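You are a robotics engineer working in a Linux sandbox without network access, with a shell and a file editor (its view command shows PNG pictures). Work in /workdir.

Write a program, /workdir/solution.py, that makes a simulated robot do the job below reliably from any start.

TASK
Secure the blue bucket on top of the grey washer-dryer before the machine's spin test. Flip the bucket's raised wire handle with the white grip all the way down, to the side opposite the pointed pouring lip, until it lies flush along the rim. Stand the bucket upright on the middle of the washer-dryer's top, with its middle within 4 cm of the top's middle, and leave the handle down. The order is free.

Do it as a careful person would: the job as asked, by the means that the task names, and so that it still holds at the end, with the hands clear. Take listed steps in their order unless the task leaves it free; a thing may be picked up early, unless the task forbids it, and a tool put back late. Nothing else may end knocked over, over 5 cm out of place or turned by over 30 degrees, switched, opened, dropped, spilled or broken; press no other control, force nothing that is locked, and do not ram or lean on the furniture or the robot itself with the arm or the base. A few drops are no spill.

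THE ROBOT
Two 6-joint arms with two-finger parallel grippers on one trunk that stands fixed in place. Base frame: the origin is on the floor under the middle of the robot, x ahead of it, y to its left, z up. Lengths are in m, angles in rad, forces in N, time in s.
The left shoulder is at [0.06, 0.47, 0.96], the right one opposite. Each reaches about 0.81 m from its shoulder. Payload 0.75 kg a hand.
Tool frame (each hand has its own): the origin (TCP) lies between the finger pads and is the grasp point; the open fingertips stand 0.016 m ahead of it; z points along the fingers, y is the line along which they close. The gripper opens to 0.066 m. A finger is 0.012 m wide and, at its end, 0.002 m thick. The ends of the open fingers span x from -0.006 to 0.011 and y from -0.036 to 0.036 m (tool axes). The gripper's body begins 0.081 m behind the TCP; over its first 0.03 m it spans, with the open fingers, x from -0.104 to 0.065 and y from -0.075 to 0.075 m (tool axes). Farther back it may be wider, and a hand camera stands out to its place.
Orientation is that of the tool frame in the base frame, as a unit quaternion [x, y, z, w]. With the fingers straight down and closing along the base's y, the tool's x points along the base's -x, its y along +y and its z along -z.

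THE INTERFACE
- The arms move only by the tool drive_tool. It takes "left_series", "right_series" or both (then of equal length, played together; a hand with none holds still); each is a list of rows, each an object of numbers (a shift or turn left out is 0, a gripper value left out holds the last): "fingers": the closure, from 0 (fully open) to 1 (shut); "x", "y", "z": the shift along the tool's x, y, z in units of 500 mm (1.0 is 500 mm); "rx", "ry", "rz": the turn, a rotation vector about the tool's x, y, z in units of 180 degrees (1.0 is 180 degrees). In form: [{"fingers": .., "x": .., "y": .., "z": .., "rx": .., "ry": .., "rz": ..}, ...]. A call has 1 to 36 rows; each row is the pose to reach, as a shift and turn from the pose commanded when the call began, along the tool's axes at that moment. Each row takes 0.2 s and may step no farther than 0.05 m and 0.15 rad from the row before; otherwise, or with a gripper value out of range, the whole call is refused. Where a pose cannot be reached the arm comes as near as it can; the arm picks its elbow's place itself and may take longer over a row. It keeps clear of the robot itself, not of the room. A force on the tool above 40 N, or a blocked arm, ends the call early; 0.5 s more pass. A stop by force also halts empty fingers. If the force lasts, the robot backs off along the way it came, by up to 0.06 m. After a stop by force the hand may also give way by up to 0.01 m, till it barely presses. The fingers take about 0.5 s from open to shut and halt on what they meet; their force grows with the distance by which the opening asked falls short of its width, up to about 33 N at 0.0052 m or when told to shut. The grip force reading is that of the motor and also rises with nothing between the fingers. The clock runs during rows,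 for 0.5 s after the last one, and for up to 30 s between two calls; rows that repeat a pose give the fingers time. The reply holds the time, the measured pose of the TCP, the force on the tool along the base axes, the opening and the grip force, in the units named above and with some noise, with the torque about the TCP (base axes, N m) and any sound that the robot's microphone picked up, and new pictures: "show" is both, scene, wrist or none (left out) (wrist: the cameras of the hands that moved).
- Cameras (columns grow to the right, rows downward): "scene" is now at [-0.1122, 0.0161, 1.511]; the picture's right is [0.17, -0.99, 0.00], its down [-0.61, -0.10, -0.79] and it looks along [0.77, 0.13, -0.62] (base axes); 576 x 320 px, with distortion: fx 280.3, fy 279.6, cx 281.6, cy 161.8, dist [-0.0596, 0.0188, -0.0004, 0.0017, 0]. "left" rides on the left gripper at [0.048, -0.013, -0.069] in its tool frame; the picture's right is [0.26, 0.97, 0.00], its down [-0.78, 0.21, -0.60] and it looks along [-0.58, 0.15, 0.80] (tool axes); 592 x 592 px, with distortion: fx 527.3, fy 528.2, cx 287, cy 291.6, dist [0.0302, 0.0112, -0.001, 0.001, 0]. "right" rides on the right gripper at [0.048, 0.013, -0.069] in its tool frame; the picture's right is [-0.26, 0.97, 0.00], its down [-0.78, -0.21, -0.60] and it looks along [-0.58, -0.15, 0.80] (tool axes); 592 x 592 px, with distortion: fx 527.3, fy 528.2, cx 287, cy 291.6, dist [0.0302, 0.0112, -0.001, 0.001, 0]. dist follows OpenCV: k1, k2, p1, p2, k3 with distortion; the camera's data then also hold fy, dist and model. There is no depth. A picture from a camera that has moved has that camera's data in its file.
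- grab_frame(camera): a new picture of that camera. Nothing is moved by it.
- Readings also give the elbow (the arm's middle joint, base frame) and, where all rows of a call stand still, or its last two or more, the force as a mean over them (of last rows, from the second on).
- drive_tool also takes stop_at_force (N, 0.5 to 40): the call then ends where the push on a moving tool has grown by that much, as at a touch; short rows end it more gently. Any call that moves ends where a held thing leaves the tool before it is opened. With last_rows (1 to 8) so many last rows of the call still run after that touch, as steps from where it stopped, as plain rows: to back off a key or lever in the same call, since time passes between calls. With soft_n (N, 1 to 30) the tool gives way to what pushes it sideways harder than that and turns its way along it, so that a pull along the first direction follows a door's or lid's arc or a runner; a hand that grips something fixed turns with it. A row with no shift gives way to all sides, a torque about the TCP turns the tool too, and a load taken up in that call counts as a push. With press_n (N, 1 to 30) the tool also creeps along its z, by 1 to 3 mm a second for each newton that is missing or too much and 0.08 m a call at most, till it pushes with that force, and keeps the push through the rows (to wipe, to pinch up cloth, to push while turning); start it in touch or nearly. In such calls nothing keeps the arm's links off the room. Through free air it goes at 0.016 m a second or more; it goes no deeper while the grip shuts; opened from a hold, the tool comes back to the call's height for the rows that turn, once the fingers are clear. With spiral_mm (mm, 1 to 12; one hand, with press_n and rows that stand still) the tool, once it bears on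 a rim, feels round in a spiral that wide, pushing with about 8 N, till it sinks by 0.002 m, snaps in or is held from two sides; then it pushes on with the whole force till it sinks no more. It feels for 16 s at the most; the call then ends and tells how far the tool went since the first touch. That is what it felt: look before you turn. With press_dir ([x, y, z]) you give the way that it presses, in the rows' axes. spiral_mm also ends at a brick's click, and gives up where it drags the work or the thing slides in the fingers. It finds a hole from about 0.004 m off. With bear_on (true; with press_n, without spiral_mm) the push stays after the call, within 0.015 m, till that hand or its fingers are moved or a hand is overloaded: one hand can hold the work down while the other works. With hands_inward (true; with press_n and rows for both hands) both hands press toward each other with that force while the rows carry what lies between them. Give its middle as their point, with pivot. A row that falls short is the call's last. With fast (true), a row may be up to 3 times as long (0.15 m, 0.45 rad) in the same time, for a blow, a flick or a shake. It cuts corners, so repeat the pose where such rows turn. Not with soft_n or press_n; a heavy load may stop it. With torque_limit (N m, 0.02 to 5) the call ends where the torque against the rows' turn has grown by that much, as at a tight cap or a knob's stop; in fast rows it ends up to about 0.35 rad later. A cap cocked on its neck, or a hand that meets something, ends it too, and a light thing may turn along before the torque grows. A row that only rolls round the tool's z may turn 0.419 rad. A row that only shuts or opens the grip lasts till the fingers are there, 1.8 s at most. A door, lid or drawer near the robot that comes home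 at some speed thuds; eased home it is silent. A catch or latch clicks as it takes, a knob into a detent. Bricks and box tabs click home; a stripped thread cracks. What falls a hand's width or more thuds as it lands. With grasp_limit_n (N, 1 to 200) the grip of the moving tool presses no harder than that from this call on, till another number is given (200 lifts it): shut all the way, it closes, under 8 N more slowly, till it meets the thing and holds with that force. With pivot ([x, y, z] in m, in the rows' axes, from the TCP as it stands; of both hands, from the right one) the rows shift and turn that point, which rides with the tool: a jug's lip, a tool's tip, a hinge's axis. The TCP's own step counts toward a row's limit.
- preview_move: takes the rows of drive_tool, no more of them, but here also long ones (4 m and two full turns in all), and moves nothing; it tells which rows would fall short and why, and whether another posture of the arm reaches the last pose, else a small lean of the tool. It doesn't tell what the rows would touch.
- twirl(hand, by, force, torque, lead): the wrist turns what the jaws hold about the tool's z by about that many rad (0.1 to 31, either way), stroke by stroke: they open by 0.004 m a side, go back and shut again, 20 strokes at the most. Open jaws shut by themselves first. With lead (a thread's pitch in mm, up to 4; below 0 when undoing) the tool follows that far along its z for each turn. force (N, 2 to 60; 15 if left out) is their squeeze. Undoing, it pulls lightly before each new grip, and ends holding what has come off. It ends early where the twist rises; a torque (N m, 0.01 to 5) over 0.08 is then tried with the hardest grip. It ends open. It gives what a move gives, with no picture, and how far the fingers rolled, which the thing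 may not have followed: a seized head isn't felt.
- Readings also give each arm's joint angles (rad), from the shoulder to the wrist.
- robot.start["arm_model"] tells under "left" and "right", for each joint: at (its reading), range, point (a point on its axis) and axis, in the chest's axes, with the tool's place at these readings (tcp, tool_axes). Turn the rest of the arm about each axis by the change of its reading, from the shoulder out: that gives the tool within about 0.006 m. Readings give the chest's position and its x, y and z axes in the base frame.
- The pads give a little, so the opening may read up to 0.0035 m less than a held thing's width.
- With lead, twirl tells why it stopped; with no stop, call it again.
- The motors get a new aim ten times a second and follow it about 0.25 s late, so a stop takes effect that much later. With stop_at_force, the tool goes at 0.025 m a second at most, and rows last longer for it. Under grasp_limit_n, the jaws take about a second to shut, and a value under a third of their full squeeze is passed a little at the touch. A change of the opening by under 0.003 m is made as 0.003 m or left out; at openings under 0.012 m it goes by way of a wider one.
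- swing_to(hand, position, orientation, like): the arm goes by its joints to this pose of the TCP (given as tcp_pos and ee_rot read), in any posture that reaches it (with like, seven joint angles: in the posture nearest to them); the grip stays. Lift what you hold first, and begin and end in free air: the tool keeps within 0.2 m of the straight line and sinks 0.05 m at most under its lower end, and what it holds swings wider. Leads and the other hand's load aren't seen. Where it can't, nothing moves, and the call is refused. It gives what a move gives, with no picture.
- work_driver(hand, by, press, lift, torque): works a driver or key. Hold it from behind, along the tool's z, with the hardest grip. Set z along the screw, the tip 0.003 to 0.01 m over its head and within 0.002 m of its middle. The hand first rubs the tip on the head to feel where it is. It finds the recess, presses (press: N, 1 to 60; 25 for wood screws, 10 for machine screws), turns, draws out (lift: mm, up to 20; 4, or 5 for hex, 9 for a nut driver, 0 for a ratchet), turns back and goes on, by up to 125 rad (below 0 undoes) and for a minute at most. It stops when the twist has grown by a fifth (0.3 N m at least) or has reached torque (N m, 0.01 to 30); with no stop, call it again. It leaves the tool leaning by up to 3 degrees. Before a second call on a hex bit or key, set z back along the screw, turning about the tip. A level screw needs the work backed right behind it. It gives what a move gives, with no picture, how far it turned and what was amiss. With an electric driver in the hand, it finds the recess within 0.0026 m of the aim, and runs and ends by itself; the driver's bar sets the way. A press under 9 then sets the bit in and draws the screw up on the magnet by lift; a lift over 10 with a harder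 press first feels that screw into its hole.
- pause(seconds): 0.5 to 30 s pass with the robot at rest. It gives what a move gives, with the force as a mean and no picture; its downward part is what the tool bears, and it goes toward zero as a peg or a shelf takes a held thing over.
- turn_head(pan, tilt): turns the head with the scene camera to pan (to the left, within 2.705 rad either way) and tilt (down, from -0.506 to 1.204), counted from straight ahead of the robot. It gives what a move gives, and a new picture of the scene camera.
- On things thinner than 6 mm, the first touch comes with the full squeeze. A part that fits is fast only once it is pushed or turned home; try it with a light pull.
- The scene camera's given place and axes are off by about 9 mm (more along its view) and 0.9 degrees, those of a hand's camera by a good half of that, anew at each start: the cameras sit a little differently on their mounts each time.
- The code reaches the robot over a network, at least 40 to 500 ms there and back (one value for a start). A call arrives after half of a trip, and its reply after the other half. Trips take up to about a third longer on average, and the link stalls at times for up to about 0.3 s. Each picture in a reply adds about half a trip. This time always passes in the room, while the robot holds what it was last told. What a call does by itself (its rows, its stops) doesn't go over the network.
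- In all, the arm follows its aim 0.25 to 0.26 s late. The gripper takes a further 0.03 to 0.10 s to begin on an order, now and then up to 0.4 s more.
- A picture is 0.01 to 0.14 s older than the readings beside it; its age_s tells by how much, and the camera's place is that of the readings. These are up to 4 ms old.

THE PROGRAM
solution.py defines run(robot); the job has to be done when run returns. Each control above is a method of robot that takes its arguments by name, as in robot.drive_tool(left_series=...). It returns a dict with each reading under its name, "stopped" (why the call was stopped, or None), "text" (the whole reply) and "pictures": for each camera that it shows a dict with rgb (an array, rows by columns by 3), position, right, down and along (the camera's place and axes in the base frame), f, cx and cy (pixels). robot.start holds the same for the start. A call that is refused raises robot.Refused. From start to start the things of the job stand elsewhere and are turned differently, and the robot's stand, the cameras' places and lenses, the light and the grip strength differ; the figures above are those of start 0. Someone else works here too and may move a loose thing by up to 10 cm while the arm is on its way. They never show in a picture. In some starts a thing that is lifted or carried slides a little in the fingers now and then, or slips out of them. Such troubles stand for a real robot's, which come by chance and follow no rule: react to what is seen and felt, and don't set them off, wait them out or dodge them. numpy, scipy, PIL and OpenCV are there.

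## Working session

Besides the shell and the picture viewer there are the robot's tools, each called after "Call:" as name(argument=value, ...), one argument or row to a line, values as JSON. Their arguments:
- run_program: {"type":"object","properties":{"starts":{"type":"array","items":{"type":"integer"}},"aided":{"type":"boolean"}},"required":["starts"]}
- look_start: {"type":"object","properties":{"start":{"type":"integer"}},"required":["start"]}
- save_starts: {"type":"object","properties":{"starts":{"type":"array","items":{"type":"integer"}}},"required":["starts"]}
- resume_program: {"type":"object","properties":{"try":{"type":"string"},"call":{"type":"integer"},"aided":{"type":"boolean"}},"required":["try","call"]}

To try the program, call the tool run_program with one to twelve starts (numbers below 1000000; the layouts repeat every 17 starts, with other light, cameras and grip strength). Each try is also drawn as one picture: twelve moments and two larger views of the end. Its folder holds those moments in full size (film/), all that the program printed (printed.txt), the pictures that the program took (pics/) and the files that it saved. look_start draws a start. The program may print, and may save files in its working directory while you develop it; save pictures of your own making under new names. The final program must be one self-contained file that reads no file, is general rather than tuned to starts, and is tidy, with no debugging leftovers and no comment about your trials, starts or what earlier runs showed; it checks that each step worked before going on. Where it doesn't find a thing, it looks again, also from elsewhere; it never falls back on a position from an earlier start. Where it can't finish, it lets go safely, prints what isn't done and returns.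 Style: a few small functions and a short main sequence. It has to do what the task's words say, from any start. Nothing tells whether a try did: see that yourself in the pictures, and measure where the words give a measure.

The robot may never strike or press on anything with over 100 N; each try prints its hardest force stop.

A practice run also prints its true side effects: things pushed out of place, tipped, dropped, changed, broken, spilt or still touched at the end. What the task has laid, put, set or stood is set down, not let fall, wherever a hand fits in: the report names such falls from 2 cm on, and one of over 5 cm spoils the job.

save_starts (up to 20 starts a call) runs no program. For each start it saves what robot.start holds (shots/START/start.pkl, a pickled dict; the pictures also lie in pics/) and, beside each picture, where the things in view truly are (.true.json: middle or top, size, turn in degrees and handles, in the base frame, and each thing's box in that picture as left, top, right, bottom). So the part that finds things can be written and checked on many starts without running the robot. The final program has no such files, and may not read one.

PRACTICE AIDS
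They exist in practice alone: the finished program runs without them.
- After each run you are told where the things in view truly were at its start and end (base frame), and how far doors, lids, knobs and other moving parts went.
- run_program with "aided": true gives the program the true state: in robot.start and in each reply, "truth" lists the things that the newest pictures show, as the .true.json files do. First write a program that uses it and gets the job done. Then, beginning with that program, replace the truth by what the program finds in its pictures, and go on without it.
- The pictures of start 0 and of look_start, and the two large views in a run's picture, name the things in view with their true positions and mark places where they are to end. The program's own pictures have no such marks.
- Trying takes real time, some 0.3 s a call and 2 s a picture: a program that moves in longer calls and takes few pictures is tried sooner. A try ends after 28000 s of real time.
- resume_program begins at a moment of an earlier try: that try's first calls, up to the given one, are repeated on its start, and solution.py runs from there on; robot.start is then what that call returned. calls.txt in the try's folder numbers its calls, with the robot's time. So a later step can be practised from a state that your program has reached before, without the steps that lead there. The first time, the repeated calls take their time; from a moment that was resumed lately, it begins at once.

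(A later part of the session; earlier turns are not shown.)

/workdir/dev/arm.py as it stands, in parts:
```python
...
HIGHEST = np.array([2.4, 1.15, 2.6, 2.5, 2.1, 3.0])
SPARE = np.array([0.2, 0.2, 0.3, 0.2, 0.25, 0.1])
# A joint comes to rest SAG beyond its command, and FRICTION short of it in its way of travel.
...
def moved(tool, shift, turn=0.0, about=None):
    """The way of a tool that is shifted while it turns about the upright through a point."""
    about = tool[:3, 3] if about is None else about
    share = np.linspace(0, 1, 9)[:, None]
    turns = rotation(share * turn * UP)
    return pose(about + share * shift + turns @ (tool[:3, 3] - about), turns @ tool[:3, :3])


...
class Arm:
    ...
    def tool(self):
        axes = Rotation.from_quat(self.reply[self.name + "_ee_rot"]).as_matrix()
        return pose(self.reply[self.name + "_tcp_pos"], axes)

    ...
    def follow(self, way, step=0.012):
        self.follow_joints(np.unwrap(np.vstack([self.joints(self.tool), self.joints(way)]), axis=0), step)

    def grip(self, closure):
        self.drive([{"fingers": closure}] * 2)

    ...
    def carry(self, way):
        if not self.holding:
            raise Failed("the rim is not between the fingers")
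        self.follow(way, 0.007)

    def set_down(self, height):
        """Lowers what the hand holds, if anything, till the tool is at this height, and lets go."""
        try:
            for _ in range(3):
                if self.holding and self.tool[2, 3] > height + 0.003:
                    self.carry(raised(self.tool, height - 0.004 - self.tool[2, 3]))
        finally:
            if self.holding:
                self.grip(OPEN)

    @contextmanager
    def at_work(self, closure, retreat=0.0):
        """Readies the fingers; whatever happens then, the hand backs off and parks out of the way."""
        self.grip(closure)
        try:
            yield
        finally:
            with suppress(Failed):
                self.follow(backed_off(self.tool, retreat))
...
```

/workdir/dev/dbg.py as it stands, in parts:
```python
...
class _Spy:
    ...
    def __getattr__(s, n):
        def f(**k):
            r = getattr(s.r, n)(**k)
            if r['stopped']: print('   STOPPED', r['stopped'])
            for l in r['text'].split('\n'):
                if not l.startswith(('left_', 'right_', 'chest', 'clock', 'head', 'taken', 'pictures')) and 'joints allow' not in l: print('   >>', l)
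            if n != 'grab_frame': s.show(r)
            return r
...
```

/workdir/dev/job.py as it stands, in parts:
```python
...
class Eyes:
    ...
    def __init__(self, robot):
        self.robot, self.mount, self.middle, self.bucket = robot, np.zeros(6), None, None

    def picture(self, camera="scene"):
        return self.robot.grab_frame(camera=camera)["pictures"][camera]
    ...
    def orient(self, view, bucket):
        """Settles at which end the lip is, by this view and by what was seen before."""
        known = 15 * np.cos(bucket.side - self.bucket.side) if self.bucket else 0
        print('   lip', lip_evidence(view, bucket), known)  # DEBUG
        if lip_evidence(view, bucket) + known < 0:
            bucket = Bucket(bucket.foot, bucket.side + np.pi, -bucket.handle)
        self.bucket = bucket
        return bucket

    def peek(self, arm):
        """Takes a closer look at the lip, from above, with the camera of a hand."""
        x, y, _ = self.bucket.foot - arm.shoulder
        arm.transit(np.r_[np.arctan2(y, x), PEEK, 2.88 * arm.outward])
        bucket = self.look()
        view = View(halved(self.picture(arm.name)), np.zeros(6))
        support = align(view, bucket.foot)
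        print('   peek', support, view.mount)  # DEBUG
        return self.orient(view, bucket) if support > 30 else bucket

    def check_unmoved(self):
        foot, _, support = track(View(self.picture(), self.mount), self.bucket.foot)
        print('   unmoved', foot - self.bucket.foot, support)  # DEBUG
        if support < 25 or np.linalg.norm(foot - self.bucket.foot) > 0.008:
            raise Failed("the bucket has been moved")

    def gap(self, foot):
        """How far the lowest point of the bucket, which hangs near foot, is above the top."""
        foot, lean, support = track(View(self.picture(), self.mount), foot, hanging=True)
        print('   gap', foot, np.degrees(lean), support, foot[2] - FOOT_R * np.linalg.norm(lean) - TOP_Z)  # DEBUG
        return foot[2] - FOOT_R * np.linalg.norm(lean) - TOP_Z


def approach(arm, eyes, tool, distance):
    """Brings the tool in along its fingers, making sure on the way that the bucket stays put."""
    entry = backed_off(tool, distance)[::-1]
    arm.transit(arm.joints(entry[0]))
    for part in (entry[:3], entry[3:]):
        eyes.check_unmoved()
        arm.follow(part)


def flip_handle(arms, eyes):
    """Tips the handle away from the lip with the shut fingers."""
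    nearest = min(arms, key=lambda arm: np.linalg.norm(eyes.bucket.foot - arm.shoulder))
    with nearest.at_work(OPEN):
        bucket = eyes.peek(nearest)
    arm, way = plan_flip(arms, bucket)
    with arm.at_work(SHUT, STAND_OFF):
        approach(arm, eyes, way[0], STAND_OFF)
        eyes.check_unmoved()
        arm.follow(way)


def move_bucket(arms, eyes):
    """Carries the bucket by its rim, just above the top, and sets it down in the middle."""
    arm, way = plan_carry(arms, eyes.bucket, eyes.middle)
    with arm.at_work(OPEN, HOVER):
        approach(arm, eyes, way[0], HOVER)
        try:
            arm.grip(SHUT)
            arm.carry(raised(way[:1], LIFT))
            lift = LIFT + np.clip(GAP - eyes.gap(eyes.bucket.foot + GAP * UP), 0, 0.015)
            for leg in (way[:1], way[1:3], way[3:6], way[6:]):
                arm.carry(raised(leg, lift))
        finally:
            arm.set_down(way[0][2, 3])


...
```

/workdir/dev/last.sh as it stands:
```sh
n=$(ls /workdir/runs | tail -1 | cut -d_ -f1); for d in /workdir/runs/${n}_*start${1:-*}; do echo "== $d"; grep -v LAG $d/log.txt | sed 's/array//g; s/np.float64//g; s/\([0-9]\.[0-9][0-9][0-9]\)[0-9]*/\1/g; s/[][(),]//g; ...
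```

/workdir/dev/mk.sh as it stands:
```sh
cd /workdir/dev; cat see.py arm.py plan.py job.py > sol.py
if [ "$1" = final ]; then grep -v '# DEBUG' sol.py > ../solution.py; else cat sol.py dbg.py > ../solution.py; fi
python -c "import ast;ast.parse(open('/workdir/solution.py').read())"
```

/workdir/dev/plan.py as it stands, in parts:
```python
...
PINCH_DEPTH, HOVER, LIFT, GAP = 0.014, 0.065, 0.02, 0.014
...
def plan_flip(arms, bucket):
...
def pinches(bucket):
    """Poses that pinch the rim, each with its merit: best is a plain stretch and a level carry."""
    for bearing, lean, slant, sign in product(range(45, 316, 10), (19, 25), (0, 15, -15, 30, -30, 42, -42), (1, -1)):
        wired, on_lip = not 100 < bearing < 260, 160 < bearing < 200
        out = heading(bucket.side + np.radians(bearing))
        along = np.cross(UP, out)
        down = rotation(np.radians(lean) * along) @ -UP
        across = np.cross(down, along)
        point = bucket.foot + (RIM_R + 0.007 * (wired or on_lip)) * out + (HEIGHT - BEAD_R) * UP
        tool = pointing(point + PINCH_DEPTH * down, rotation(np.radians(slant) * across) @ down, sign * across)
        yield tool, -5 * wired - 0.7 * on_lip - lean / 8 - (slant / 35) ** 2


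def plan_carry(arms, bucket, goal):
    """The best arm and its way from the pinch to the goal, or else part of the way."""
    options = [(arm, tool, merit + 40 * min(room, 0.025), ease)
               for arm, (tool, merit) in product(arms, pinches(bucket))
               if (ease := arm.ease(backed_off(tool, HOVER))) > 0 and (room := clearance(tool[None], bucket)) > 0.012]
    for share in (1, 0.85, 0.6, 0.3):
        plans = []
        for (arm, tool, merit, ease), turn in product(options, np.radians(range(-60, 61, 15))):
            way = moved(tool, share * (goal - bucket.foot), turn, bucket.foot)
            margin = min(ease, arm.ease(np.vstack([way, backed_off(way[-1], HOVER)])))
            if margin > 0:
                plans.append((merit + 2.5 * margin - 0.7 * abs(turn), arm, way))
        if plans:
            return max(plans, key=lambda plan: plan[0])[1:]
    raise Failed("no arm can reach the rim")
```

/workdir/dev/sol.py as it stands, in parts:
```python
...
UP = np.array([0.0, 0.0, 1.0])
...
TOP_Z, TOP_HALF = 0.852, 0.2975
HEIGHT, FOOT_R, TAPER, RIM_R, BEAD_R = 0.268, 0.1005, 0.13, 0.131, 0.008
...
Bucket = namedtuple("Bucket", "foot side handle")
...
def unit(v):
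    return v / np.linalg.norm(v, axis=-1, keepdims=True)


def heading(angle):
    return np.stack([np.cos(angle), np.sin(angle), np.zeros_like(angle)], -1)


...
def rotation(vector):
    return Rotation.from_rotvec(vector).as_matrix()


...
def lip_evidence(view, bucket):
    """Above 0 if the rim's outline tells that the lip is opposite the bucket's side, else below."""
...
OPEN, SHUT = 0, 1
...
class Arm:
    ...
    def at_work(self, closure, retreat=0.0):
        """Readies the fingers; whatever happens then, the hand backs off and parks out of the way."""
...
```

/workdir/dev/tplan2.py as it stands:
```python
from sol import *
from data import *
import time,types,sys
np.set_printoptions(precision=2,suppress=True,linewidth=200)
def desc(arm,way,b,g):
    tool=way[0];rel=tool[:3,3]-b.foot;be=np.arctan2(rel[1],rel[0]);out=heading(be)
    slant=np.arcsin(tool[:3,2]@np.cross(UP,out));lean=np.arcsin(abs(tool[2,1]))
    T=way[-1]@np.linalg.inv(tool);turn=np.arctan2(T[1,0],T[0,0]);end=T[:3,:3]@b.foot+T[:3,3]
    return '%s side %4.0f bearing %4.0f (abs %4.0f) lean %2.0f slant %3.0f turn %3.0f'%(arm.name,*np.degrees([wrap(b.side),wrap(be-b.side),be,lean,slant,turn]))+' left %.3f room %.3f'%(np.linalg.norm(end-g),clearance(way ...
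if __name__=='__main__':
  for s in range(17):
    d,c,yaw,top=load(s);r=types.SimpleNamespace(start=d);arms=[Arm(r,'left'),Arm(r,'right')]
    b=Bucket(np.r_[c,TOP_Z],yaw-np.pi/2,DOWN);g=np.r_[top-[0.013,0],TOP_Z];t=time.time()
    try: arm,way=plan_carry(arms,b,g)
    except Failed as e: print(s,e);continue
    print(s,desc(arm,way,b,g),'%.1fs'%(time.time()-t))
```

View /workdir/dev/m0.png

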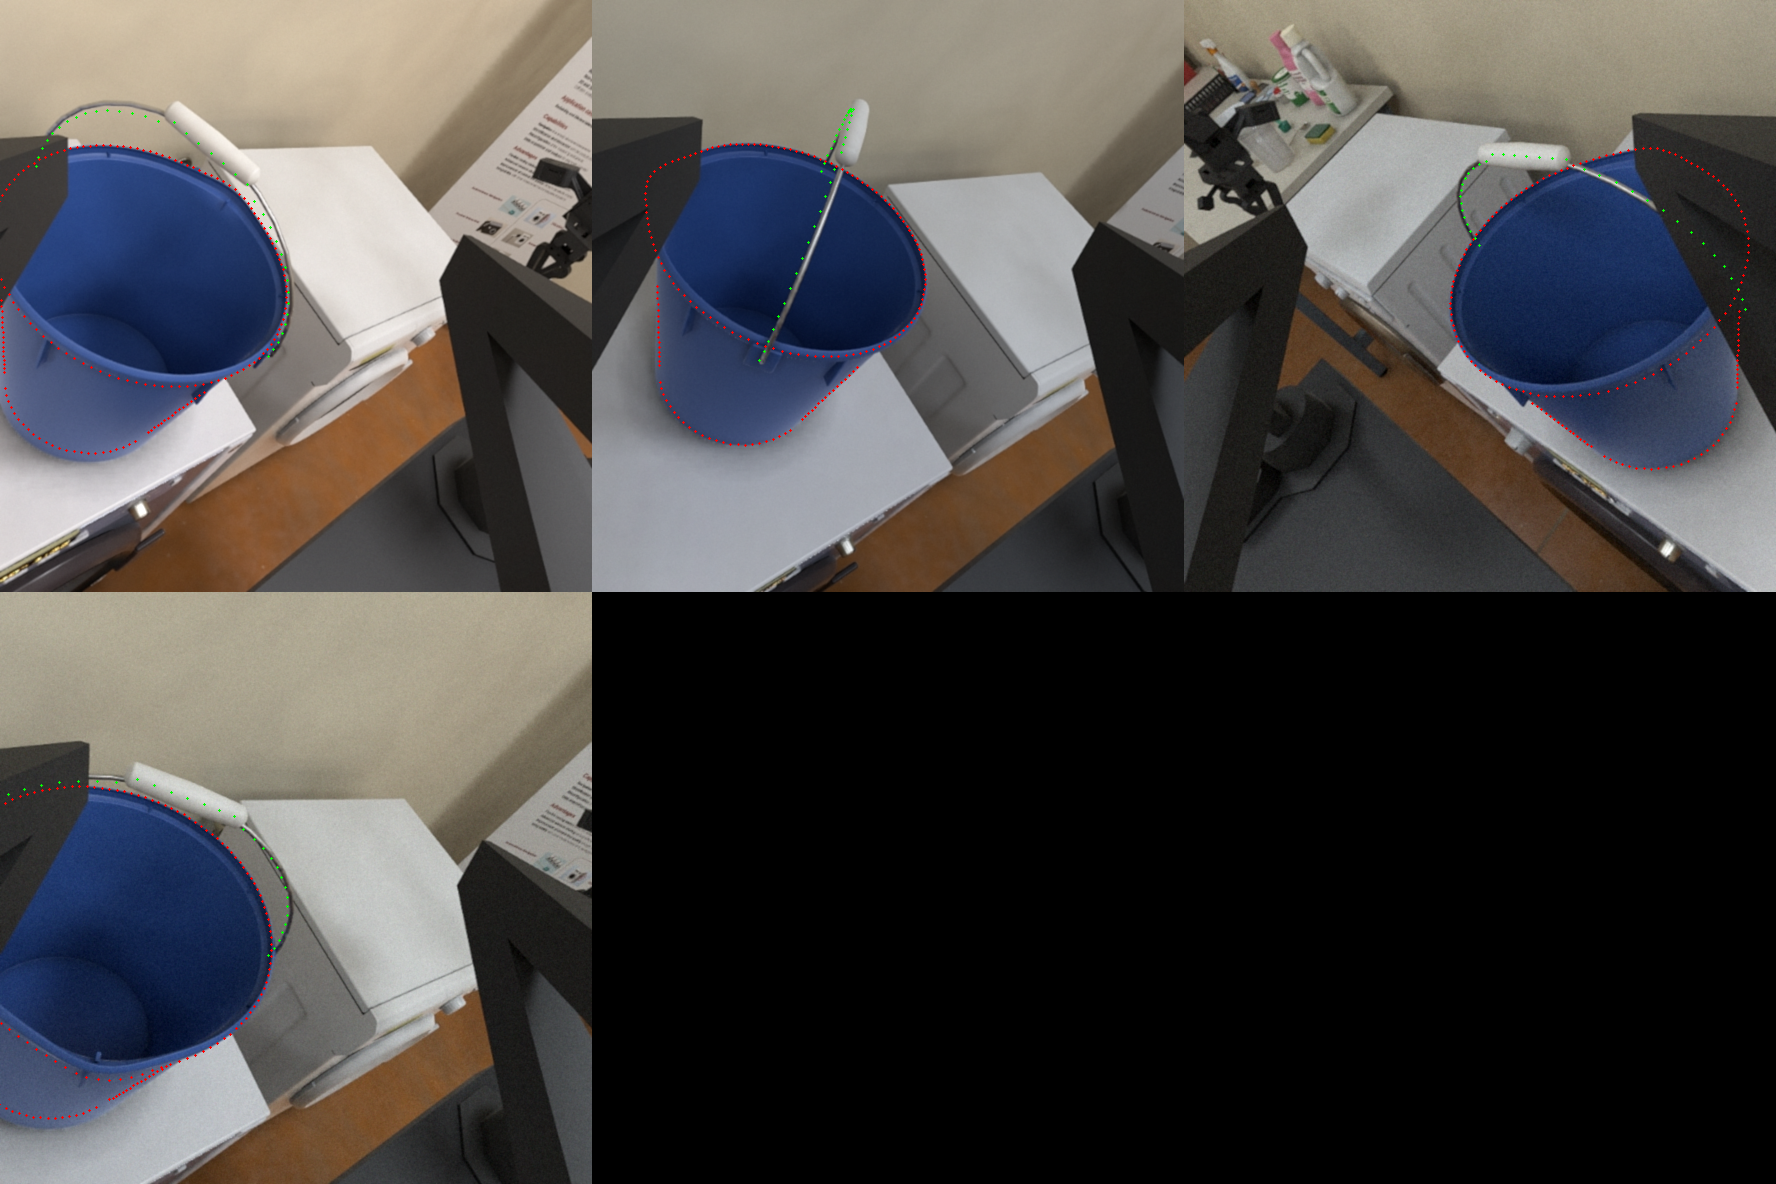

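```bash
cd /workdir/dev; python - <<'E'
s=open('job.py').read()
s=s.replace("2.88 * arm.outward","-2.88 * arm.outward")
s=s.replace('''    nearest = min(arms, key=lambda arm: np.linalg.norm(eyes.bucket.foot - arm.shoulder))
    with nearest.at_work(OPEN):
        bucket = eyes.peek(nearest)
''','''    abeam = min(arms, key=lambda arm: abs(unit(eyes.bucket.foot - arm.shoulder) @ heading(eyes.bucket.side)))
    with abeam.at_work(OPEN):
        bucket = eyes.peek(abeam)
''')
s=s.replace('''        self.robot, self.mount, self.middle, self.bucket = robot, np.zeros(6), None, None
''','''        self.robot, self.mount, self.middle, self.bucket = robot, np.zeros(6), None, None
        self.certainty = 0.0
''')
s=s.replace('''        known = 15 * np.cos(bucket.side - self.bucket.side) if self.bucket else 0
        print('   lip', lip_evidence(view, bucket), known)  # DEBUG
        if lip_evidence(view, bucket) + known < 0:
            bucket = Bucket(bucket.foot, bucket.side + np.pi, -bucket.handle)
        self.bucket = bucket
''','''        known = self.certainty * np.cos(bucket.side - self.bucket.side) if self.bucket else 0.0
        evidence = lip_evidence(view, bucket) + known
        print('   lip', (evidence - known) * np.sign(evidence))  # DEBUG
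        if evidence < 0:
            bucket = Bucket(bucket.foot, bucket.side + np.pi, -bucket.handle)
        self.bucket, self.certainty = bucket, abs(evidence)
''')
open('job.py','w').write(s)
E
sh mk.sh
```

```text
(no output)
```

Call:
run_program(
  starts=[1,3],
  aided=true,
)

```text
start 1: the program ran to its end; ended at 148 s after 55 calls; force stops 3, the hardest at 40 N; side effects: none; picture: runs/014_start1/film.png
truly, at the start (base frame, m): bucket handle middle [0.49, 0.047, 1.23], turned to 0.0 degrees (shut 93.0, open -93.0); bucket middle [0.49, 0.047, 0.984], turned -156.0 degrees; grey washer-dryer power button middle [0.337, 0.341, 0.817], slid to -0.0 (shut 0.0, open 0.002); masking tape strip middle [0.368, -0.528, 0.792], turned -90.0 degrees; grey washer-dryer program dial middle [0.327, 0.286, 0.797], turned to 45.0 degrees (shut 0.0, open 315.0); white washer soap drawer middle [0.423, -0.518, 0.77], slid to 0.0 (shut 0.0, open 0.17); masking tape strip middle [0.338, 0.171, 0.831], turned -90.0 degrees
truly, at the end (base frame, m): bucket handle middle [0.531, 0.27, 1.09], turned to 93.0 degrees (shut 93.0, open -93.0); bucket middle [0.622, 0.174, 0.984], turned -136.0 degrees
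truly, parts that move: bucket handle turns from 93 (shut) to -93 (open) degrees: 0 at the start, 0 to 93 on the way, 93 at the end; grey washer-dryer power button slides from 0 (shut) to 2 (open) mm: -0 at the start, -0 to -0 on the way, -0 at the end; grey washer-dryer program dial turns from 0 (shut) to 315 (open) degrees: 45 at the start, 45 to 45 on the way, 45 at the end; white washer soap drawer slides from 0 (shut) to 170 (open) mm: 0 at the start, 0 to 0 on the way, 0 at the end; grey washer-dryer drum light button slides from 0 (shut) to 2 (open) mm: -0 at the start, -0 to -0 on the way, -0 at the end; grey washer-dryer spin dial turns from -90 (shut) to 90 (open) degrees: 30 at the start, 30 to 30 on the way, 30 at the end; grey washer-dryer start button slides from 0 (shut) to 2 (open) mm: -0 at the start, -0 to -0 on the way, -0 at the end; grey washer-dryer prewash button slides from 0 (shut) to 2 (open) mm: -0 at the start, -0 to -0 on the way, -0 at the end

start 3: the program ran to its end; ended at 112 s after 47 calls; force stops 1, the hardest at 40 N; side effects: none; picture: runs/014_start3/film.png
truly, at the start (base frame, m): bucket handle middle [0.421, -0.006, 1.23], turned to 0.0 degrees (shut 93.0, open -93.0); bucket middle [0.421, -0.006, 0.984], turned -84.0 degrees; slim washer power button middle [0.326, 0.679, 0.801], slid to -0.0 (shut 0.0, open 0.002); masking tape strip middle [0.318, -0.678, 0.792], turned -90.0 degrees; slim washer prewash button middle [0.326, 0.713, 0.799], slid to -0.0 (shut 0.0, open 0.002); white washer soap drawer middle [0.373, -0.668, 0.77], slid to 0.0 (shut 0.0, open 0.17)
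truly, at the end (base frame, m): bucket handle middle [0.477, -0.061, 1.09], turned to 93.0 degrees (shut 93.0, open -93.0); bucket middle [0.592, 0.005, 0.984], turned -60.0 degrees; masking tape strip middle [0.318, -0.678, 0.792], turned -90.0 degrees; white washer soap drawer middle [0.373, -0.668, 0.77], slid to 0.0 (shut 0.0, open 0.17)
truly, parts that move: bucket handle turns from 93 (shut) to -93 (open) degrees: 0 at the start, 0 to 93 on the way, 93 at the end; slim washer power button slides from 0 (shut) to 2 (open) mm: -0 at the start, -0 to -0 on the way, -0 at the end; slim washer prewash button slides from 0 (shut) to 2 (open) mm: -0 at the start, -0 to -0 on the way, -0 at the end; white washer soap drawer slides from 0 (shut) to 170 (open) mm: 0 at the start, 0 to 0 on the way, 0 at the end; grey washer-dryer rinse plus button slides from 0 (shut) to 2 (open) mm: -0 at the start, -0 to -0 on the way, -0 at the end; grey washer-dryer program dial turns from 0 (shut) to 315 (open) degrees: 45 at the start, 45 to 45 on the way, 45 at the end; grey washer-dryer prewash button slides from 0 (shut) to 2 (open) mm: -0 at the start, -0 to -0 on the way, -0 at the end; grey washer-dryer delay button slides from 0 (shut) to 2 (open) mm: -0 at the start, -0 to -0 on the way, -0 at the end
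```

```bash
cd /workdir; sh dev/last.sh | head -120
```

```text
== /workdir/runs/014_start1
 TRUE 0.49 0.047 0.984 side 1.99 tilt 0 z 0.852 1.117 grip 0.49 0.047 1.243 0.0
 lip 48.673
LOOK 0.621 0.178 0.852 Bucketfoot=0.475 0.058 0.852 side=1.989 handle=0.0
 moved t 12.7 tcp 0.237 -0.248 1.421 err mm -3.2 -7.1 6.9 w 0.066 F 13.0
 lip 49.197
 peek 90.088 -0.004 -0.014 -0.013 0.007 -0.001 -0.11 
 lip 40.064
 moved t 15.7 tcp 0.237 -0.248 1.421 err mm 0. 0.2 -0.9 w 0.066 F 10.0
 moved t 25.2 tcp 0.508 -0.602 1.393 err mm 9.9 3.4 -6. w 0.066 F 2.0
 moved t 33.0 tcp 0.4 -0.103 1.252 err mm -6.6 4. 0.5 w 0.0 F 7.0
 unmoved -0. -0. 0. 101.619
 moved t 35.7 tcp 0.42 -0.085 1.243 err mm 3.4 -1.4 0.8 w 0.0 F 16.0
 unmoved -0. -0. 0. 100.527
 moved t 38.8 tcp 0.443 -0.007 1.214 err mm -1.1 3.5 -0.5 w 0.0 F 20.0
 unmoved -0. 0. 0. 94.986
 TRUE 0.49 0.047 0.984 side 1.99 tilt 0 z 0.852 1.117 grip 0.432 0.181 1.089 93.0
 moved t 44.2 tcp 0.395 0.099 1.215 err mm 0.5 -1.1 0.6 w 0.0 F 29.0
 moved t 47.7 tcp 0.356 0.002 1.256 err mm -1.9 -0.2 3.5 w 0.0 F 20.0
 moved t 53.4 tcp 0.487 -0.604 1.413 err mm -10.4 1.8 13.6 w 0.0 F 8.0
 lip 29.530
LOOK 0.62 0.179 0.852 Bucketfoot=0.474 0.058 0.852 side=1.989 handle=1.623
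 moved t 63.0 tcp 0.344 -0.01 1.146 err mm 2.8 -2.6 -6. w 0.066 F 35.0
 unmoved -0. 0. 0. 48.687
 moved t 66.1 tcp 0.348 -0.01 1.138 err mm -1.5 1. -0.9 w 0.066 F 5.0
 unmoved -0. 0. 0. 70.795
 moved t 68.8 tcp 0.375 -0.022 1.098 err mm -0.1 -0.6 -0.8 w 0.066 F 8.0
 TRUE 0.486 0.061 0.989 side 2.06 tilt 2 z 0.85 1.128 grip 0.413 0.187 1.094 93.0
 TRUE 0.49 0.064 1.018 side 2.06 tilt 3 z 0.877 1.159 grip 0.416 0.189 1.123 93.0
 moved t 72.5 tcp 0.377 -0.021 1.119 err mm 1.1 0.1 -0.3 w 0.013 F 30.0
 gap 0.479 0.079 0.886 1.739 -1.805 86.903 0.029
 STOPPED stopped in row 6 left hand: the force on the tool passed its limit at 40 N the readings are from after the stop; the commanded pose is now the measured one
 >> stops so far: 1 the hardest at 40 N
 >> stopped in row 6 left hand: the force on the tool passed its limit at 40 N the readings are from after the stop; the commanded pose is now the measured one
 TRUE 0.487 0.062 1.011 side 2.06 tilt 3 z 0.871 1.151 grip 0.415 0.188 1.117 93.0
 STOPPED stopped in row 7 left hand: the force on the tool passed its limit at 40 N the readings are from after the stop; the commanded pose is now the measured one
 >> stops so far: 2 the hardest at 40 N
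 >> stopped in row 7 left hand: the force on the tool passed its limit at 40 N the readings are from after the stop; the commanded pose is now the measured one
 TRUE 0.483 0.061 0.997 side 2.06 tilt 2 z 0.859 1.135 grip 0.411 0.186 1.103 93.0
 >> stops so far: 2 the hardest at 40 N
 TRUE 0.478 0.061 0.984 side 2.09 tilt 0 z 0.852 1.117 grip 0.405 0.187 1.089 93.0
 >> stops so far: 2 the hardest at 40 N
 moved t 82.9 tcp 0.339 -0.011 1.163 err mm 0.5 1.2 10.7 w 0.066 F 11.0
 >> stops so far: 2 the hardest at 40 N
 moved t 90.5 tcp 0.491 0.608 1.406 err mm -7. 2.6 6.4 w 0.066 F 5.0
Trouble: the left arm was stopped: stopped in row 7 left hand: the force on the tool passed its limit at 40 N the readings are from after the stop; the commanded pose is 
 lip 30.750
LOOK 0.621 0.177 0.852 Bucketfoot=0.464 0.071 0.852 side=2.129 handle=1.623
 >> stops so far: 2 the hardest at 40 N
 >> stops so far: 2 the hardest at 40 N
 >> stops so far: 2 the hardest at 40 N
 moved t 105.0 tcp 0.34 -0.004 1.138 err mm 5.3 -1. -6.3 w 0.066 F 24.0
 unmoved -0. -0. 0. 83.013
 >> stops so far: 2 the hardest at 40 N
 moved t 108.0 tcp 0.345 -0.007 1.129 err mm -0.2 0.5 -4.5 w 0.066 F 12.0
 unmoved -0. -0. 0. 85.632
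 >> stops so far: 2 the hardest at 40 N
 moved t 110.8 tcp 0.378 -0.022 1.103 err mm 0.6 -1.1 3.9 w 0.066 F 24.0
 >> stops so far: 2 the hardest at 40 N
 TRUE 0.478 0.066 0.986 side 2.13 tilt 1 z 0.851 1.121 grip 0.4 0.19 1.089 93.0
 >> stops so far: 2 the hardest at 40 N
 TRUE 0.473 0.067 0.989 side 2.13 tilt 2 z 0.848 1.129 grip 0.397 0.194 1.091 93.0
 moved t 114.5 tcp 0.378 -0.02 1.112 err mm -0.1 1.3 -6.5 w 0.007 F 30.0
 gap 0.455 0.072 0.857 -2.055 1.385 97.596 0.001
 >> stops so far: 2 the hardest at 40 N
 TRUE 0.47 0.056 0.997 side 2.13 tilt 8 z 0.84 1.154 grip 0.397 0.191 1.089 93.0
 moved t 116.8 tcp 0.378 -0.021 1.131 err mm 0.7 0.8 -1.2 w 0.007 F 34.0
 >> stops so far: 2 the hardest at 40 N
 TRUE 0.511 0.076 0.998 side 2.16 tilt 8 z 0.839 1.157 grip 0.431 0.209 1.088 93.0
 moved t 119.4 tcp 0.421 -0.002 1.133 err mm -2. -2. 0.9 w 0.007 F 34.0
 >> stops so far: 2 the hardest at 40 N
 TRUE 0.572 0.119 0.998 side 2.29 tilt 8 z 0.839 1.157 grip 0.479 0.243 1.089 93.0
 moved t 123.0 tcp 0.493 0.031 1.133 err mm 1. -1. 1.3 w 0.007 F 39.0
 >> stops so far: 2 the hardest at 40 N
 TRUE 0.623 0.172 0.984 side 2.32 tilt 0 z 0.852 1.117 grip 0.523 0.278 1.089 93.0
 moved t 127.4 tcp 0.546 0.063 1.105 err mm -11.6 -6.4 -23.4 w 0.007 F 25.0
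 STOPPED stopped in row 4 left hand: the force on the tool passed its limit at 40 N the readings are from after the stop; the commanded pose is now the measured one
 >> stops so far: 3 the hardest at 40 N
 >> stopped in row 4 left hand: the force on the tool passed its limit at 40 N the readings are from after the stop; the commanded pose is now the measured one
 TRUE 0.623 0.176 0.985 side 2.34 tilt 0 z 0.852 1.117 grip 0.522 0.281 1.09 93.0
 >> stops so far: 3 the hardest at 40 N
 TRUE 0.622 0.174 0.984 side 2.34 tilt 0 z 0.852 1.117 grip 0.522 0.279 1.089 93.0
 >> stops so far: 3 the hardest at 40 N
 moved t 134.6 tcp 0.501 0.07 1.164 err mm -1.8 1.3 11.6 w 0.065 F 7.0
 >> stops so far: 3 the hardest at 40 N
 >> stops so far: 3 the hardest at 40 N
 moved t 147.4 tcp 0.491 0.605 1.405 err mm -6.5 -0.2 6. w 0.065 F 9.0
Trouble: the left arm was stopped: stopped in row 4 left hand: the force on the tool passed its limit at 40 N the readings are from after the stop; the commanded pose is 
 lip 20.339
LOOK 0.621 0.175 0.852 Bucketfoot=0.608 0.183 0.852 side=2.373 handle=1.623
== /workdir/runs/014_start3
 TRUE 0.421 -0.006 0.984 side -3.04 tilt 0 z 0.852 1.117 grip 0.421 -0.006 1.243 0.0
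 lip 26.473
LOOK 0.592 0.009 0.852 Bucketfoot= 0.426 -0.011 0.852 side=3.246 handle=-0.0
 moved t 11.4 tcp 0.238 0.244 1.418 err mm 0.9 5.8 3.5 w 0.066 F 15.0
 lip 26.300
 peek 85.133 0.001 0.002 0.005 0.002 0.05 -0.021
 lip 39.730
 moved t 13.1 tcp 0.238 0.244 1.418 err mm 0. -0. -0.3 w 0.066 F 14.0
 moved t 22.1 tcp 0.505 0.602 1.396 err mm 6.7 -3.5 -3. w 0.066 F 7.0
 moved t 31.7 tcp 0.48 0.148 1.234 err mm -2. -1.7 -3.8 w 0.0 F 25.0
 unmoved 0. -0. 0. 92.389
 moved t 33.5 tcp 0.48 0.122 1.233 err mm 2.1 -0.2 0.6 w 0.0 F 24.0
 unmoved 0. -0. 0. 92.627
 moved t 35.8 tcp 0.464 0.043 1.219 err mm -0.9 0.2 0.4 w 0.0 F 27.0
 unmoved 0. 0. 0. 92.568
 TRUE 0.421 -0.006 0.984 side -3.04 tilt 0 z 0.852 1.117 grip 0.276 -0.021 1.089 93.0
 moved t 39.3 tcp 0.361 0.03 1.22 err mm 0.3 -0.8 1.5 w 0.0 F 21.0
 moved t 42.1 tcp 0.377 0.138 1.24 err mm -0.5 0.4 0.6 w 0.0 F 19.0
 moved t 49.0 tcp 0.488 0.606 1.41 err mm -10.1 0.4 10.4 w 0.0 F 13.0
 lip 21.953
LOOK 0.593 0.009 0.852 Bucketfoot= 0.427 -0.01 0.852 side=3.281 handle=1.623
 TRUE 0.471 0.034 0.984 side -2.93 tilt 0 z 0.852 1.117 grip 0.328 0.004 1.089 93.0
 moved t 60.2 tcp 0.441 0.138 1.144 err mm 2.8 0.6 -8.2 w 0.065 F 18.0
 unmoved 0.05 0.039 0. 84.782
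 moved t 62.8 tcp 0.416 0.164 1.2 err mm -0.9 -1.3 2.8 w 0.065 F 9.0
 moved t 71.3 tcp 0.491 0.605 1.401 err mm -6.5 -0.1 1.7 w 0.065 F 8.0
Trouble: the bucket has been moved
 lip 18.711
LOOK 0.592 0.008 0.852 Bucketfoot=0.477 0.028 0.852 side=3.316 handle=1.623
```

```bash
cd /workdir; sed -i "s/'taken', 'pictures')/'taken', 'pictures', 'stops so far', 'stopped in')/" dev/dbg.py; sh dev/last.sh 3 | grep -v '>> stop' | tail -32; grep -n -i "force" runs/014_start3/printed.txt | head
```

```text
 moved t 60.2 tcp 0.441 0.138 1.144 err mm 2.8 0.6 -8.2 w 0.065 F 18.0
 unmoved 0.05 0.039 0. 84.782
 moved t 62.8 tcp 0.416 0.164 1.2 err mm -0.9 -1.3 2.8 w 0.065 F 9.0
 moved t 71.3 tcp 0.491 0.605 1.401 err mm -6.5 -0.1 1.7 w 0.065 F 8.0
Trouble: the bucket has been moved
 lip 18.711
LOOK 0.592 0.008 0.852 Bucketfoot=0.477 0.028 0.852 side=3.316 handle=1.623
 moved t 81.4 tcp 0.461 0.172 1.15 err mm 4. -3.1 -2.2 w 0.065 F 5.0
 unmoved 0. -0. 0. 93.822
 moved t 83.6 tcp 0.465 0.17 1.137 err mm 0.8 0. -1.2 w 0.065 F 9.0
 unmoved 0. -0. 0. 89.573
 moved t 85.3 tcp 0.488 0.153 1.101 err mm 0.5 -0.9 2.6 w 0.065 F 6.0
 TRUE 0.479 0.021 0.986 side -2.88 tilt 1 z 0.851 1.121 grip 0.339 -0.015 1.092 93.0
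 TRUE 0.479 0.022 1.005 side -2.88 tilt 1 z 0.87 1.139 grip 0.338 -0.014 1.111 93.0
 moved t 88.5 tcp 0.488 0.155 1.116 err mm 1. 0.9 -2.8 w 0.007 F 25.0
 gap 0.487 0.015 0.873 -0.895 -3.149 88.818 0.014
 TRUE 0.48 0.02 1.006 side -2.88 tilt 1 z 0.87 1.143 grip 0.34 -0.016 1.112 93.0
 moved t 90.4 tcp 0.488 0.154 1.116 err mm 0.7 0.4 -3.2 w 0.007 F 23.0
 TRUE 0.507 0.015 1.011 side -2.81 tilt 1 z 0.875 1.147 grip 0.369 -0.03 1.117 93.0
 moved t 92.8 tcp 0.507 0.149 1.121 err mm -0.8 -0.8 2.5 w 0.007 F 28.0
 TRUE 0.553 0.01 1.007 side -2.71 tilt 1 z 0.871 1.143 grip 0.421 -0.049 1.114 93.0
 moved t 94.8 tcp 0.54 0.143 1.118 err mm 0.8 1.7 -0.7 w 0.007 F 32.0
 TRUE 0.596 0.001 1.007 side -2.62 tilt 1 z 0.871 1.142 grip 0.469 -0.07 1.112 93.0
 moved t 97.0 tcp 0.57 0.132 1.118 err mm -0.2 -0.8 -0.7 w 0.007 F 39.0
 STOPPED stopped in row 7 left hand: the force on the tool passed its limit at 40 N the readings are from after the stop; the commanded pose is now the measured one
 TRUE 0.593 0.003 0.987 side -2.62 tilt 1 z 0.852 1.122 grip 0.468 -0.07 1.093 93.0
 TRUE 0.592 0.005 0.984 side -2.62 tilt 0 z 0.852 1.117 grip 0.465 -0.068 1.089 93.0
 moved t 102.8 tcp 0.536 0.143 1.167 err mm 0.7 -0.2 1.4 w 0.066 F 7.0
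 moved t 112.3 tcp 0.487 0.607 1.408 err mm -11.3 1.3 8.7 w 0.066 F 11.0
Trouble: the left arm was stopped: stopped in row 7 left hand: the force on the tool passed its limit at 40 N the readings are from after the stop; the commanded pose is 
 lip 15.351
LOOK 0.592 0.008 0.852 Bucketfoot= 0.598 -0.002 0.852 side=3.665 handle=1.623
```

View /workdir/runs/014_start3/film.png

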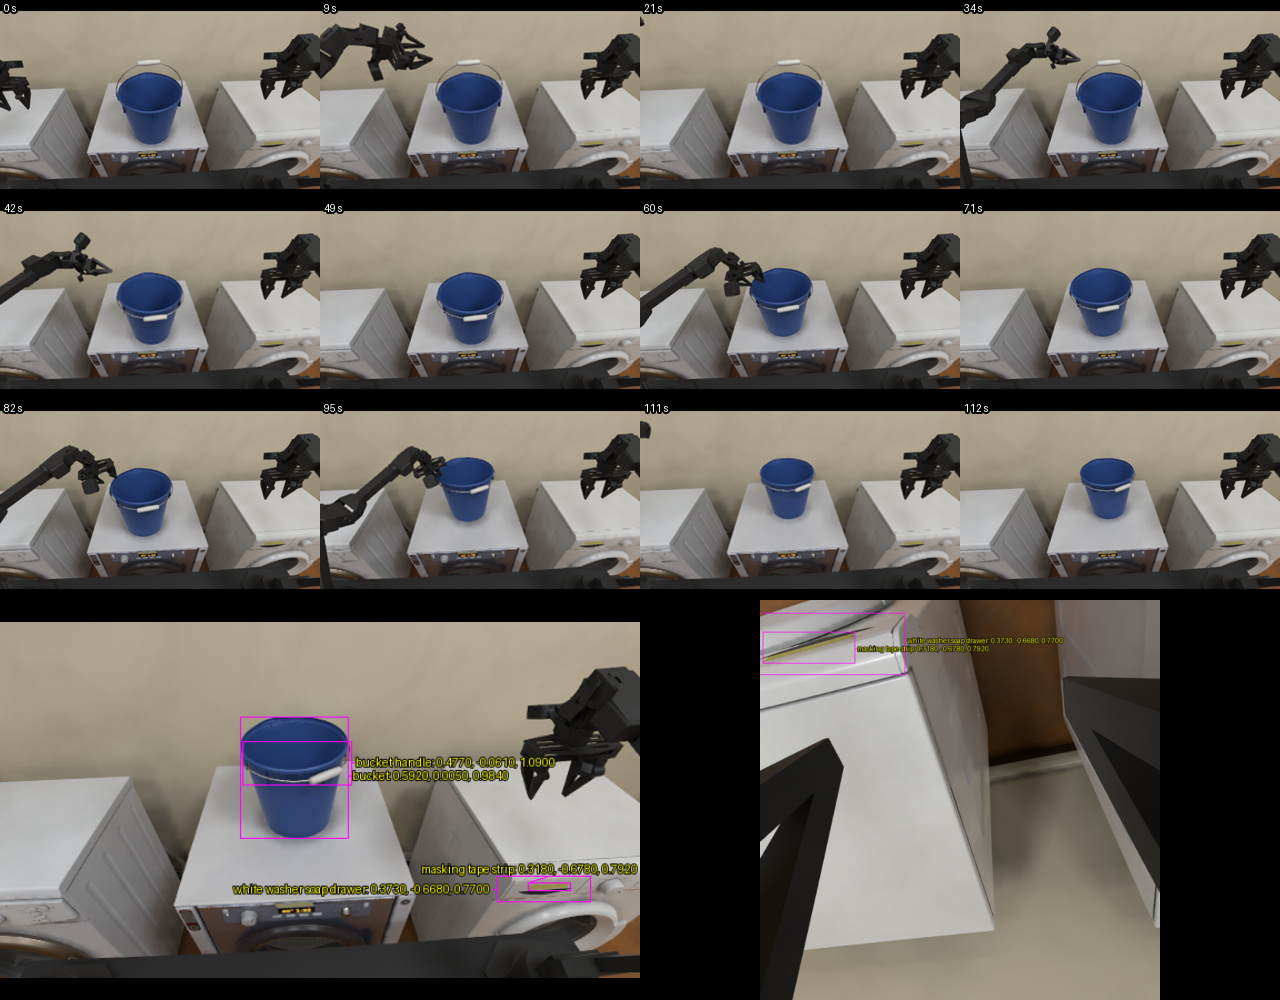

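```bash
cd /workdir/dev; python - <<'E'
s=open('arm.py').read()
s=s.replace("SPARE = np.array([0.2, 0.2, 0.3, 0.2, 0.25, 0.1])","SPARE = np.array([0.2, 0.2, 0.5, 0.2, 0.25, 0.1])")
a=s.index("        try:\n            for _ in range(3):"); b=s.index("    @contextmanager")
s=s[:a]+'''        for _ in range(4):
            if self.tool[2, 3] > height + 0.003:
                with suppress(Failed):
                    self.carry(moved(self.tool, (height - 0.004 - self.tool[2, 3]) * UP))
        if self.holding:
            self.grip(OPEN)

'''+s[b:]
open('arm.py','w').write(s)
s=open('plan.py').read()
s=s.replace("for bearing, lean, slant, sign in product(range(45, 316, 10), (19, 25), (0, 15, -15, 30, -30, 42, -42), (1, -1)):","for bearing, lean, slant, sign in product(range(45, 316, 10), (19, 24), (0, 15, -15, 30, -30, 42, -42), (1, -1)):")
s=s.replace("rotation(np.radians(lean) * along)","rotation(np.radians(lean + abs(slant) / 10) * along)")
s=s.replace("-5 * wired - 0.7 * on_lip - lean / 8 - (slant / 35) ** 2","-3 * wired - 0.7 * on_lip - lean / 7 - (slant / 35) ** 2")
s=s.replace("merit + 2.5 * margin - 0.7 * abs(turn)","merit + 5 * margin - 0.7 * abs(turn)")
open('plan.py','w').write(s)
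s=open('job.py').read()
s=s.replace('''    for part in (entry[:3], entry[3:]):
        eyes.check_unmoved()
        arm.follow(part)
''','''    eyes.check_unmoved()
    for part in (entry[:3], entry[3:]):
        arm.follow(part)
        eyes.check_unmoved()
''')
s=s.replace("        eyes.check_unmoved()\n        arm.follow(way)","        arm.follow(way)")
s=s.replace("> 0.008:","> 0.012:")
s=s.replace('''    abeam = min(arms, key=lambda arm: abs(unit(eyes.bucket.foot - arm.shoulder) @ heading(eyes.bucket.side)))
    with abeam.at_work(OPEN):
        bucket = eyes.peek(abeam)
    arm, way = plan_flip(arms, bucket)
''','''    if eyes.certainty < 20:
        abeam = min(arms, key=lambda arm: abs(unit(eyes.bucket.foot - arm.shoulder) @ heading(eyes.bucket.side)))
        with abeam.at_work(OPEN):
            eyes.peek(abeam)
    arm, way = plan_flip(arms, eyes.bucket)
''')
s=s.replace("        return self.orient(view, bucket) if support > 30 else bucket\n","        if support > 30:\n            self.orient(view, bucket)\n")
s=s.replace("support, foot[2] - FOOT_R * np.linalg.norm(lean) - TOP_Z)  # DEBUG","support, foot[2] - FOOT_R * np.linalg.norm(lean) - TOP_Z, 'rimshift', (foot + rotation([*lean, 0]) @ UP * 0.26 - self.bucket.foot)[:2])  # DEBUG")
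s=s.replace("    with arm.at_work(OPEN, HOVER):","    print('PLAN', _desc(arm, way, eyes.bucket, eyes.middle))  # DEBUG\n    with arm.at_work(OPEN, HOVER):")
s=s.replace("        finally:\n            arm.set_down","                eyes.gap(eyes.bucket.foot + (arm.tool - way[0])[:3, 3])  # DEBUG\n        finally:\n            arm.set_down")
open('job.py','w').write(s)
t=open('tplan2.py').read()
d=t[t.index('def desc'):t.index("if __name__")].replace('def desc','def _desc')
s=open('dbg.py').read()
if '_desc' not in s: open('dbg.py','w').write(s+d)
E
sh mk.sh; python tplan2.py; python tplan.py
```

```text
0 left side -162 bearing -105 (abs   93) lean 21 slant -15 turn  30 left 0.000 room 0.033[-0.54  0.15  1.32 -0.14  1.26 -0.63][-0.27  0.32  1.07 -0.03  1.31 -0.9 ] 0.5s
1 left side  114 bearing   55 (abs  169) lean 20 slant  15 turn  -0 left 0.000 room 0.031[-0.94  0.19  1.26  0.04  1.25 -2.28][-0.5   0.32  1.07 -0.15  1.34 -1.83] 0.5s
2 left side -103 bearing -125 (abs  132) lean 19 slant   0 turn  -0 left 0.000 room 0.035[-0.61 -0.12  1.61 -0.08  1.32 -1.34][-0.16  0.16  1.27 -0.21  1.45 -0.89] 0.7s
3 left side -174 bearing -105 (abs   81) lean 22 slant -30 turn  30 left 0.000 room 0.027[-0.75  0.13  1.4   0.01  0.97  2.44][-0.71  0.46  0.91  0.31  1.2   1.94] 0.7s
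4 left side -119 bearing -125 (abs  116) lean 20 slant -15 turn  -0 left 0.000 room 0.035[-0.51  0.27  1.14  0.02  1.29 -1.01][-0.26  0.18  1.27 -0.09  1.26 -0.75] 0.5s
5 left side   63 bearing  105 (abs  168) lean 19 slant  -0 turn  -0 left 0.000 room 0.035[-1.06  0.21  1.2   0.25  1.51 -2.41][-0.56  0.16  1.28  0.11  1.4  -1.93] 0.7s
6 left side  -31 bearing -155 (abs  174) lean 19 slant   0 turn  -0 left 0.000 room 0.035[-0.96  0.12  1.33  0.25  1.48 -2.42][-0.61  0.19  1.24  0.16  1.43 -2.07] 0.6s
7 left side -110 bearing -135 (abs  115) lean 20 slant -15 turn   0 left 0.000 room 0.035[-0.63  0.05  1.44  0.07  1.21 -1.12][-0.47  0.32  1.06 -0.01  1.31 -0.95] 0.5s
8 left side -104 bearing -135 (abs  121) lean 21 slant -15 turn   0 left 0.000 room 0.035[-0.51  0.09  1.4   0.06  1.22 -1.11][-0.26  0.33  1.05 -0.05  1.32 -0.85] 0.5s
9 left side  -18 bearing  155 (abs  137) lean 19 slant   0 turn  -0 left 0.000 room 0.035[-0.96  0.1   1.36  0.07  1.36 -1.78][-0.42  0.24  1.16 -0.11  1.43 -1.24] 0.8s
10 left side  -95 bearing -135 (abs  130) lean 19 slant   0 turn  -0 left 0.000 room 0.035[-0.46 -0.08  1.57 -0.13  1.35 -1.15][-0.26  0.22  1.19 -0.19  1.46 -0.96] 0.5s
11 left side   60 bearing  105 (abs  165) lean 19 slant   0 turn   0 left 0.000 room 0.035[-1.05  0.16  1.27  0.23  1.47 -2.35][-0.54  0.15  1.29  0.09  1.38 -1.85] 0.7s
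12 left side -127 bearing -105 (abs  128) lean 19 slant   0 turn  15 left 0.000 room 0.035[-0.65  0.23  1.18 -0.08  1.41 -1.31][-0.47  0.22  1.19 -0.06  1.41 -1.39] 0.5s
13 left side -126 bearing -105 (abs  129) lean 19 slant  -0 turn   0 left 0.000 room 0.035[-0.47  0.03  1.44 -0.14  1.37 -1.15][-0.25  0.23  1.18 -0.2   1.47 -0.94] 0.5s
14 left side -131 bearing -115 (abs  114) lean 20 slant -15 turn   0 left 0.000 room 0.035[-0.67  0.29  1.11  0.08  1.3  -1.14][-0.46  0.33  1.06 -0.02  1.32 -0.93] 0.5s
15 left side -124 bearing -125 (abs  111) lean 20 slant -15 turn   0 left 0.000 room 0.035[-0.54  0.32  1.07 -0.01  1.31 -0.95][-0.22  0.22  1.22 -0.14  1.29 -0.63] 0.5s
16 left side -123 bearing -105 (abs  132) lean 19 slant  -0 turn   0 left 0.000 room 0.035[-0.73  0.08  1.37 -0.04  1.35 -1.46][-0.39  0.27  1.12 -0.14  1.45 -1.12] 0.6s
0 left side -162 az  -87 bearing   75 pitch  20 arc -30 xz -0.66 room 0.022 [-0.34  0.33  1.05 -1.13  1.28  0.46] [-0.51  0.04  1.45 -1.12  1.08  0.48] 0.4s
1 right side  114 az   69 bearing  -45 pitch  30 arc  45 xz -0.87 room 0.049 [ 0.73  0.19  1.23  0.58  0.81 -0.67] [ 0.98  0.41  0.91  0.27  0.81 -0.31] 0.4s
2 left side -103 az  -58 bearing   45 pitch  40 arc -12 xz -0.54 room 0.037 [-0.45 -0.02  1.27 -0.47  1.14 -0.19] [-0.75  0.15  1.06 -0.23  1.09 -0.51] 0.5s
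3 left side -174 az  -99 bearing   75 pitch  10 arc -30 xz -0.70 room 0.022 [-0.49  0.48  0.9  -1.33  1.28  0.54] [-0.63  0.15  1.4  -1.37  1.11  0.68] 0.3s
4 left side -119 az  -74 bearing   45 pitch  20 arc -30 xz -0.66 room 0.048 [-0.25  0.33  1.04 -1.08  1.16  0.39] [-0.53  0.28  1.13 -0.97  0.91  0.26] 0.4s
5 left side   63 az    3 bearing  -60 pitch  20 arc  30 xz -0.66 room 0.035 [-1.27  0.35  1.01  1.17  1.41 -0.5 ] [-1.06  0.07  1.4   1.15  1.18 -0.53] 0.4s
6 left side  -31 az  -31 bearing    0 pitch  30 arc  -0 xz -0.87 room 0.075 [-0.79 -0.12  1.47  0.31  0.78 -0.35] [-0.72  0.37  0.82  0.19  0.92 -0.21] 0.4s
7 left side -110 az  -65 bearing   45 pitch  30 arc -12 xz -0.61 room 0.042 [-0.43  0.17  1.12 -0.7   1.05  0.01] [-0.71  0.28  0.96 -0.45  0.94 -0.29] 0.5s
8 left side -104 az  -59 bearing   45 pitch  30 arc -12 xz -0.61 room 0.042 [-0.32  0.21  1.06 -0.7   1.07  0.01] [-0.6   0.32  0.89 -0.46  0.97 -0.29] 0.5s
9 right side  -18 az   27 bearing   45 pitch  30 arc -30 xz -0.61 room 0.047 [ 1.21  0.17  1.19 -0.75  1.02  0.09] [ 0.92  0.26  1.06 -0.51  0.89 -0.21] 0.6s
10 left side  -95 az  -50 bearing   45 pitch  40 arc -12 xz -0.54 room 0.037 [-0.39 -0.02  1.28 -0.41  1.11 -0.27] [-0.68  0.17  1.03 -0.16  1.08 -0.58] 0.5s
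11 left side   60 az    0 bearing  -60 pitch  20 arc  30 xz -0.66 room 0.035 [-1.27  0.28  1.13  1.17  1.35 -0.52] [-1.04  0.03  1.46  1.13  1.1  -0.5 ] 0.4s
12 left side -127 az  -82 bearing   45 pitch  20 arc -30 xz -0.66 room 0.049 [-0.34  0.29  1.11 -1.11  1.19  0.44] [-0.62  0.21  1.22 -1.01  0.93  0.32] 0.4s
13 left side -126 az  -81 bearing   45 pitch  30 arc -30 xz -0.61 room 0.047 [-0.18  0.19  1.15 -0.98  1.41  0.42] [-0.47  0.06  1.33 -0.88  1.15  0.28] 0.5s
14 left side -131 az  -71 bearing   60 pitch  40 arc -45 xz -0.77 room 0.031 [-0.46  0.29  1.   -0.61  1.21  0.8 ] [-0.72  0.23  1.09 -0.45  1.06  0.58] 0.4s
15 left side -124 az  -79 bearing   45 pitch  20 arc -30 xz -0.66 room 0.048 [-0.29  0.41  0.92 -1.09  1.22  0.37] [-0.56  0.32  1.07 -0.99  0.97  0.28] 0.4s
16 left side -123 az  -78 bearing   45 pitch  30 arc -30 xz -0.61 room 0.047 [-0.41  0.12  1.25 -0.87  1.16  0.26] [-0.72  0.11  1.26 -0.69  0.95  0.02] 0.5s
```

```bash
cd /workdir/dev; cat > brief.sh <<'E'
n=${1:-$(ls /workdir/runs | tail -1 | cut -d_ -f1)}
for d in /workdir/runs/${n}_*; do s=${d##*start}; echo "== $s (L$((s%17))) Fmax $(grep -o 'F [0-9]*' $d/log.txt | sort -k2 -n | tail -1 | cut -c3-) lip $(grep ' lip ' $d/log.txt | awk '{printf "%d ",$2}') peek $(grep peek $d/log.txt | awk '{printf "%d ",$2}') sup $(grep unmoved $d/log.txt | awk '{printf "%d ",$NF}')"
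grep -E 'Trouble|Not done|PLAN|gap|>>|STOPPED' $d/log.txt | sed 's/array//g; s/np.float64//g; s/\([0-9]\.[0-9][0-9][0-9]\)[0-9]*/\1/g; s/ room.*//; s/[][(),]//g; s/  */ /g' | cut -c1-130; done
E
```

```text
(no output)
```

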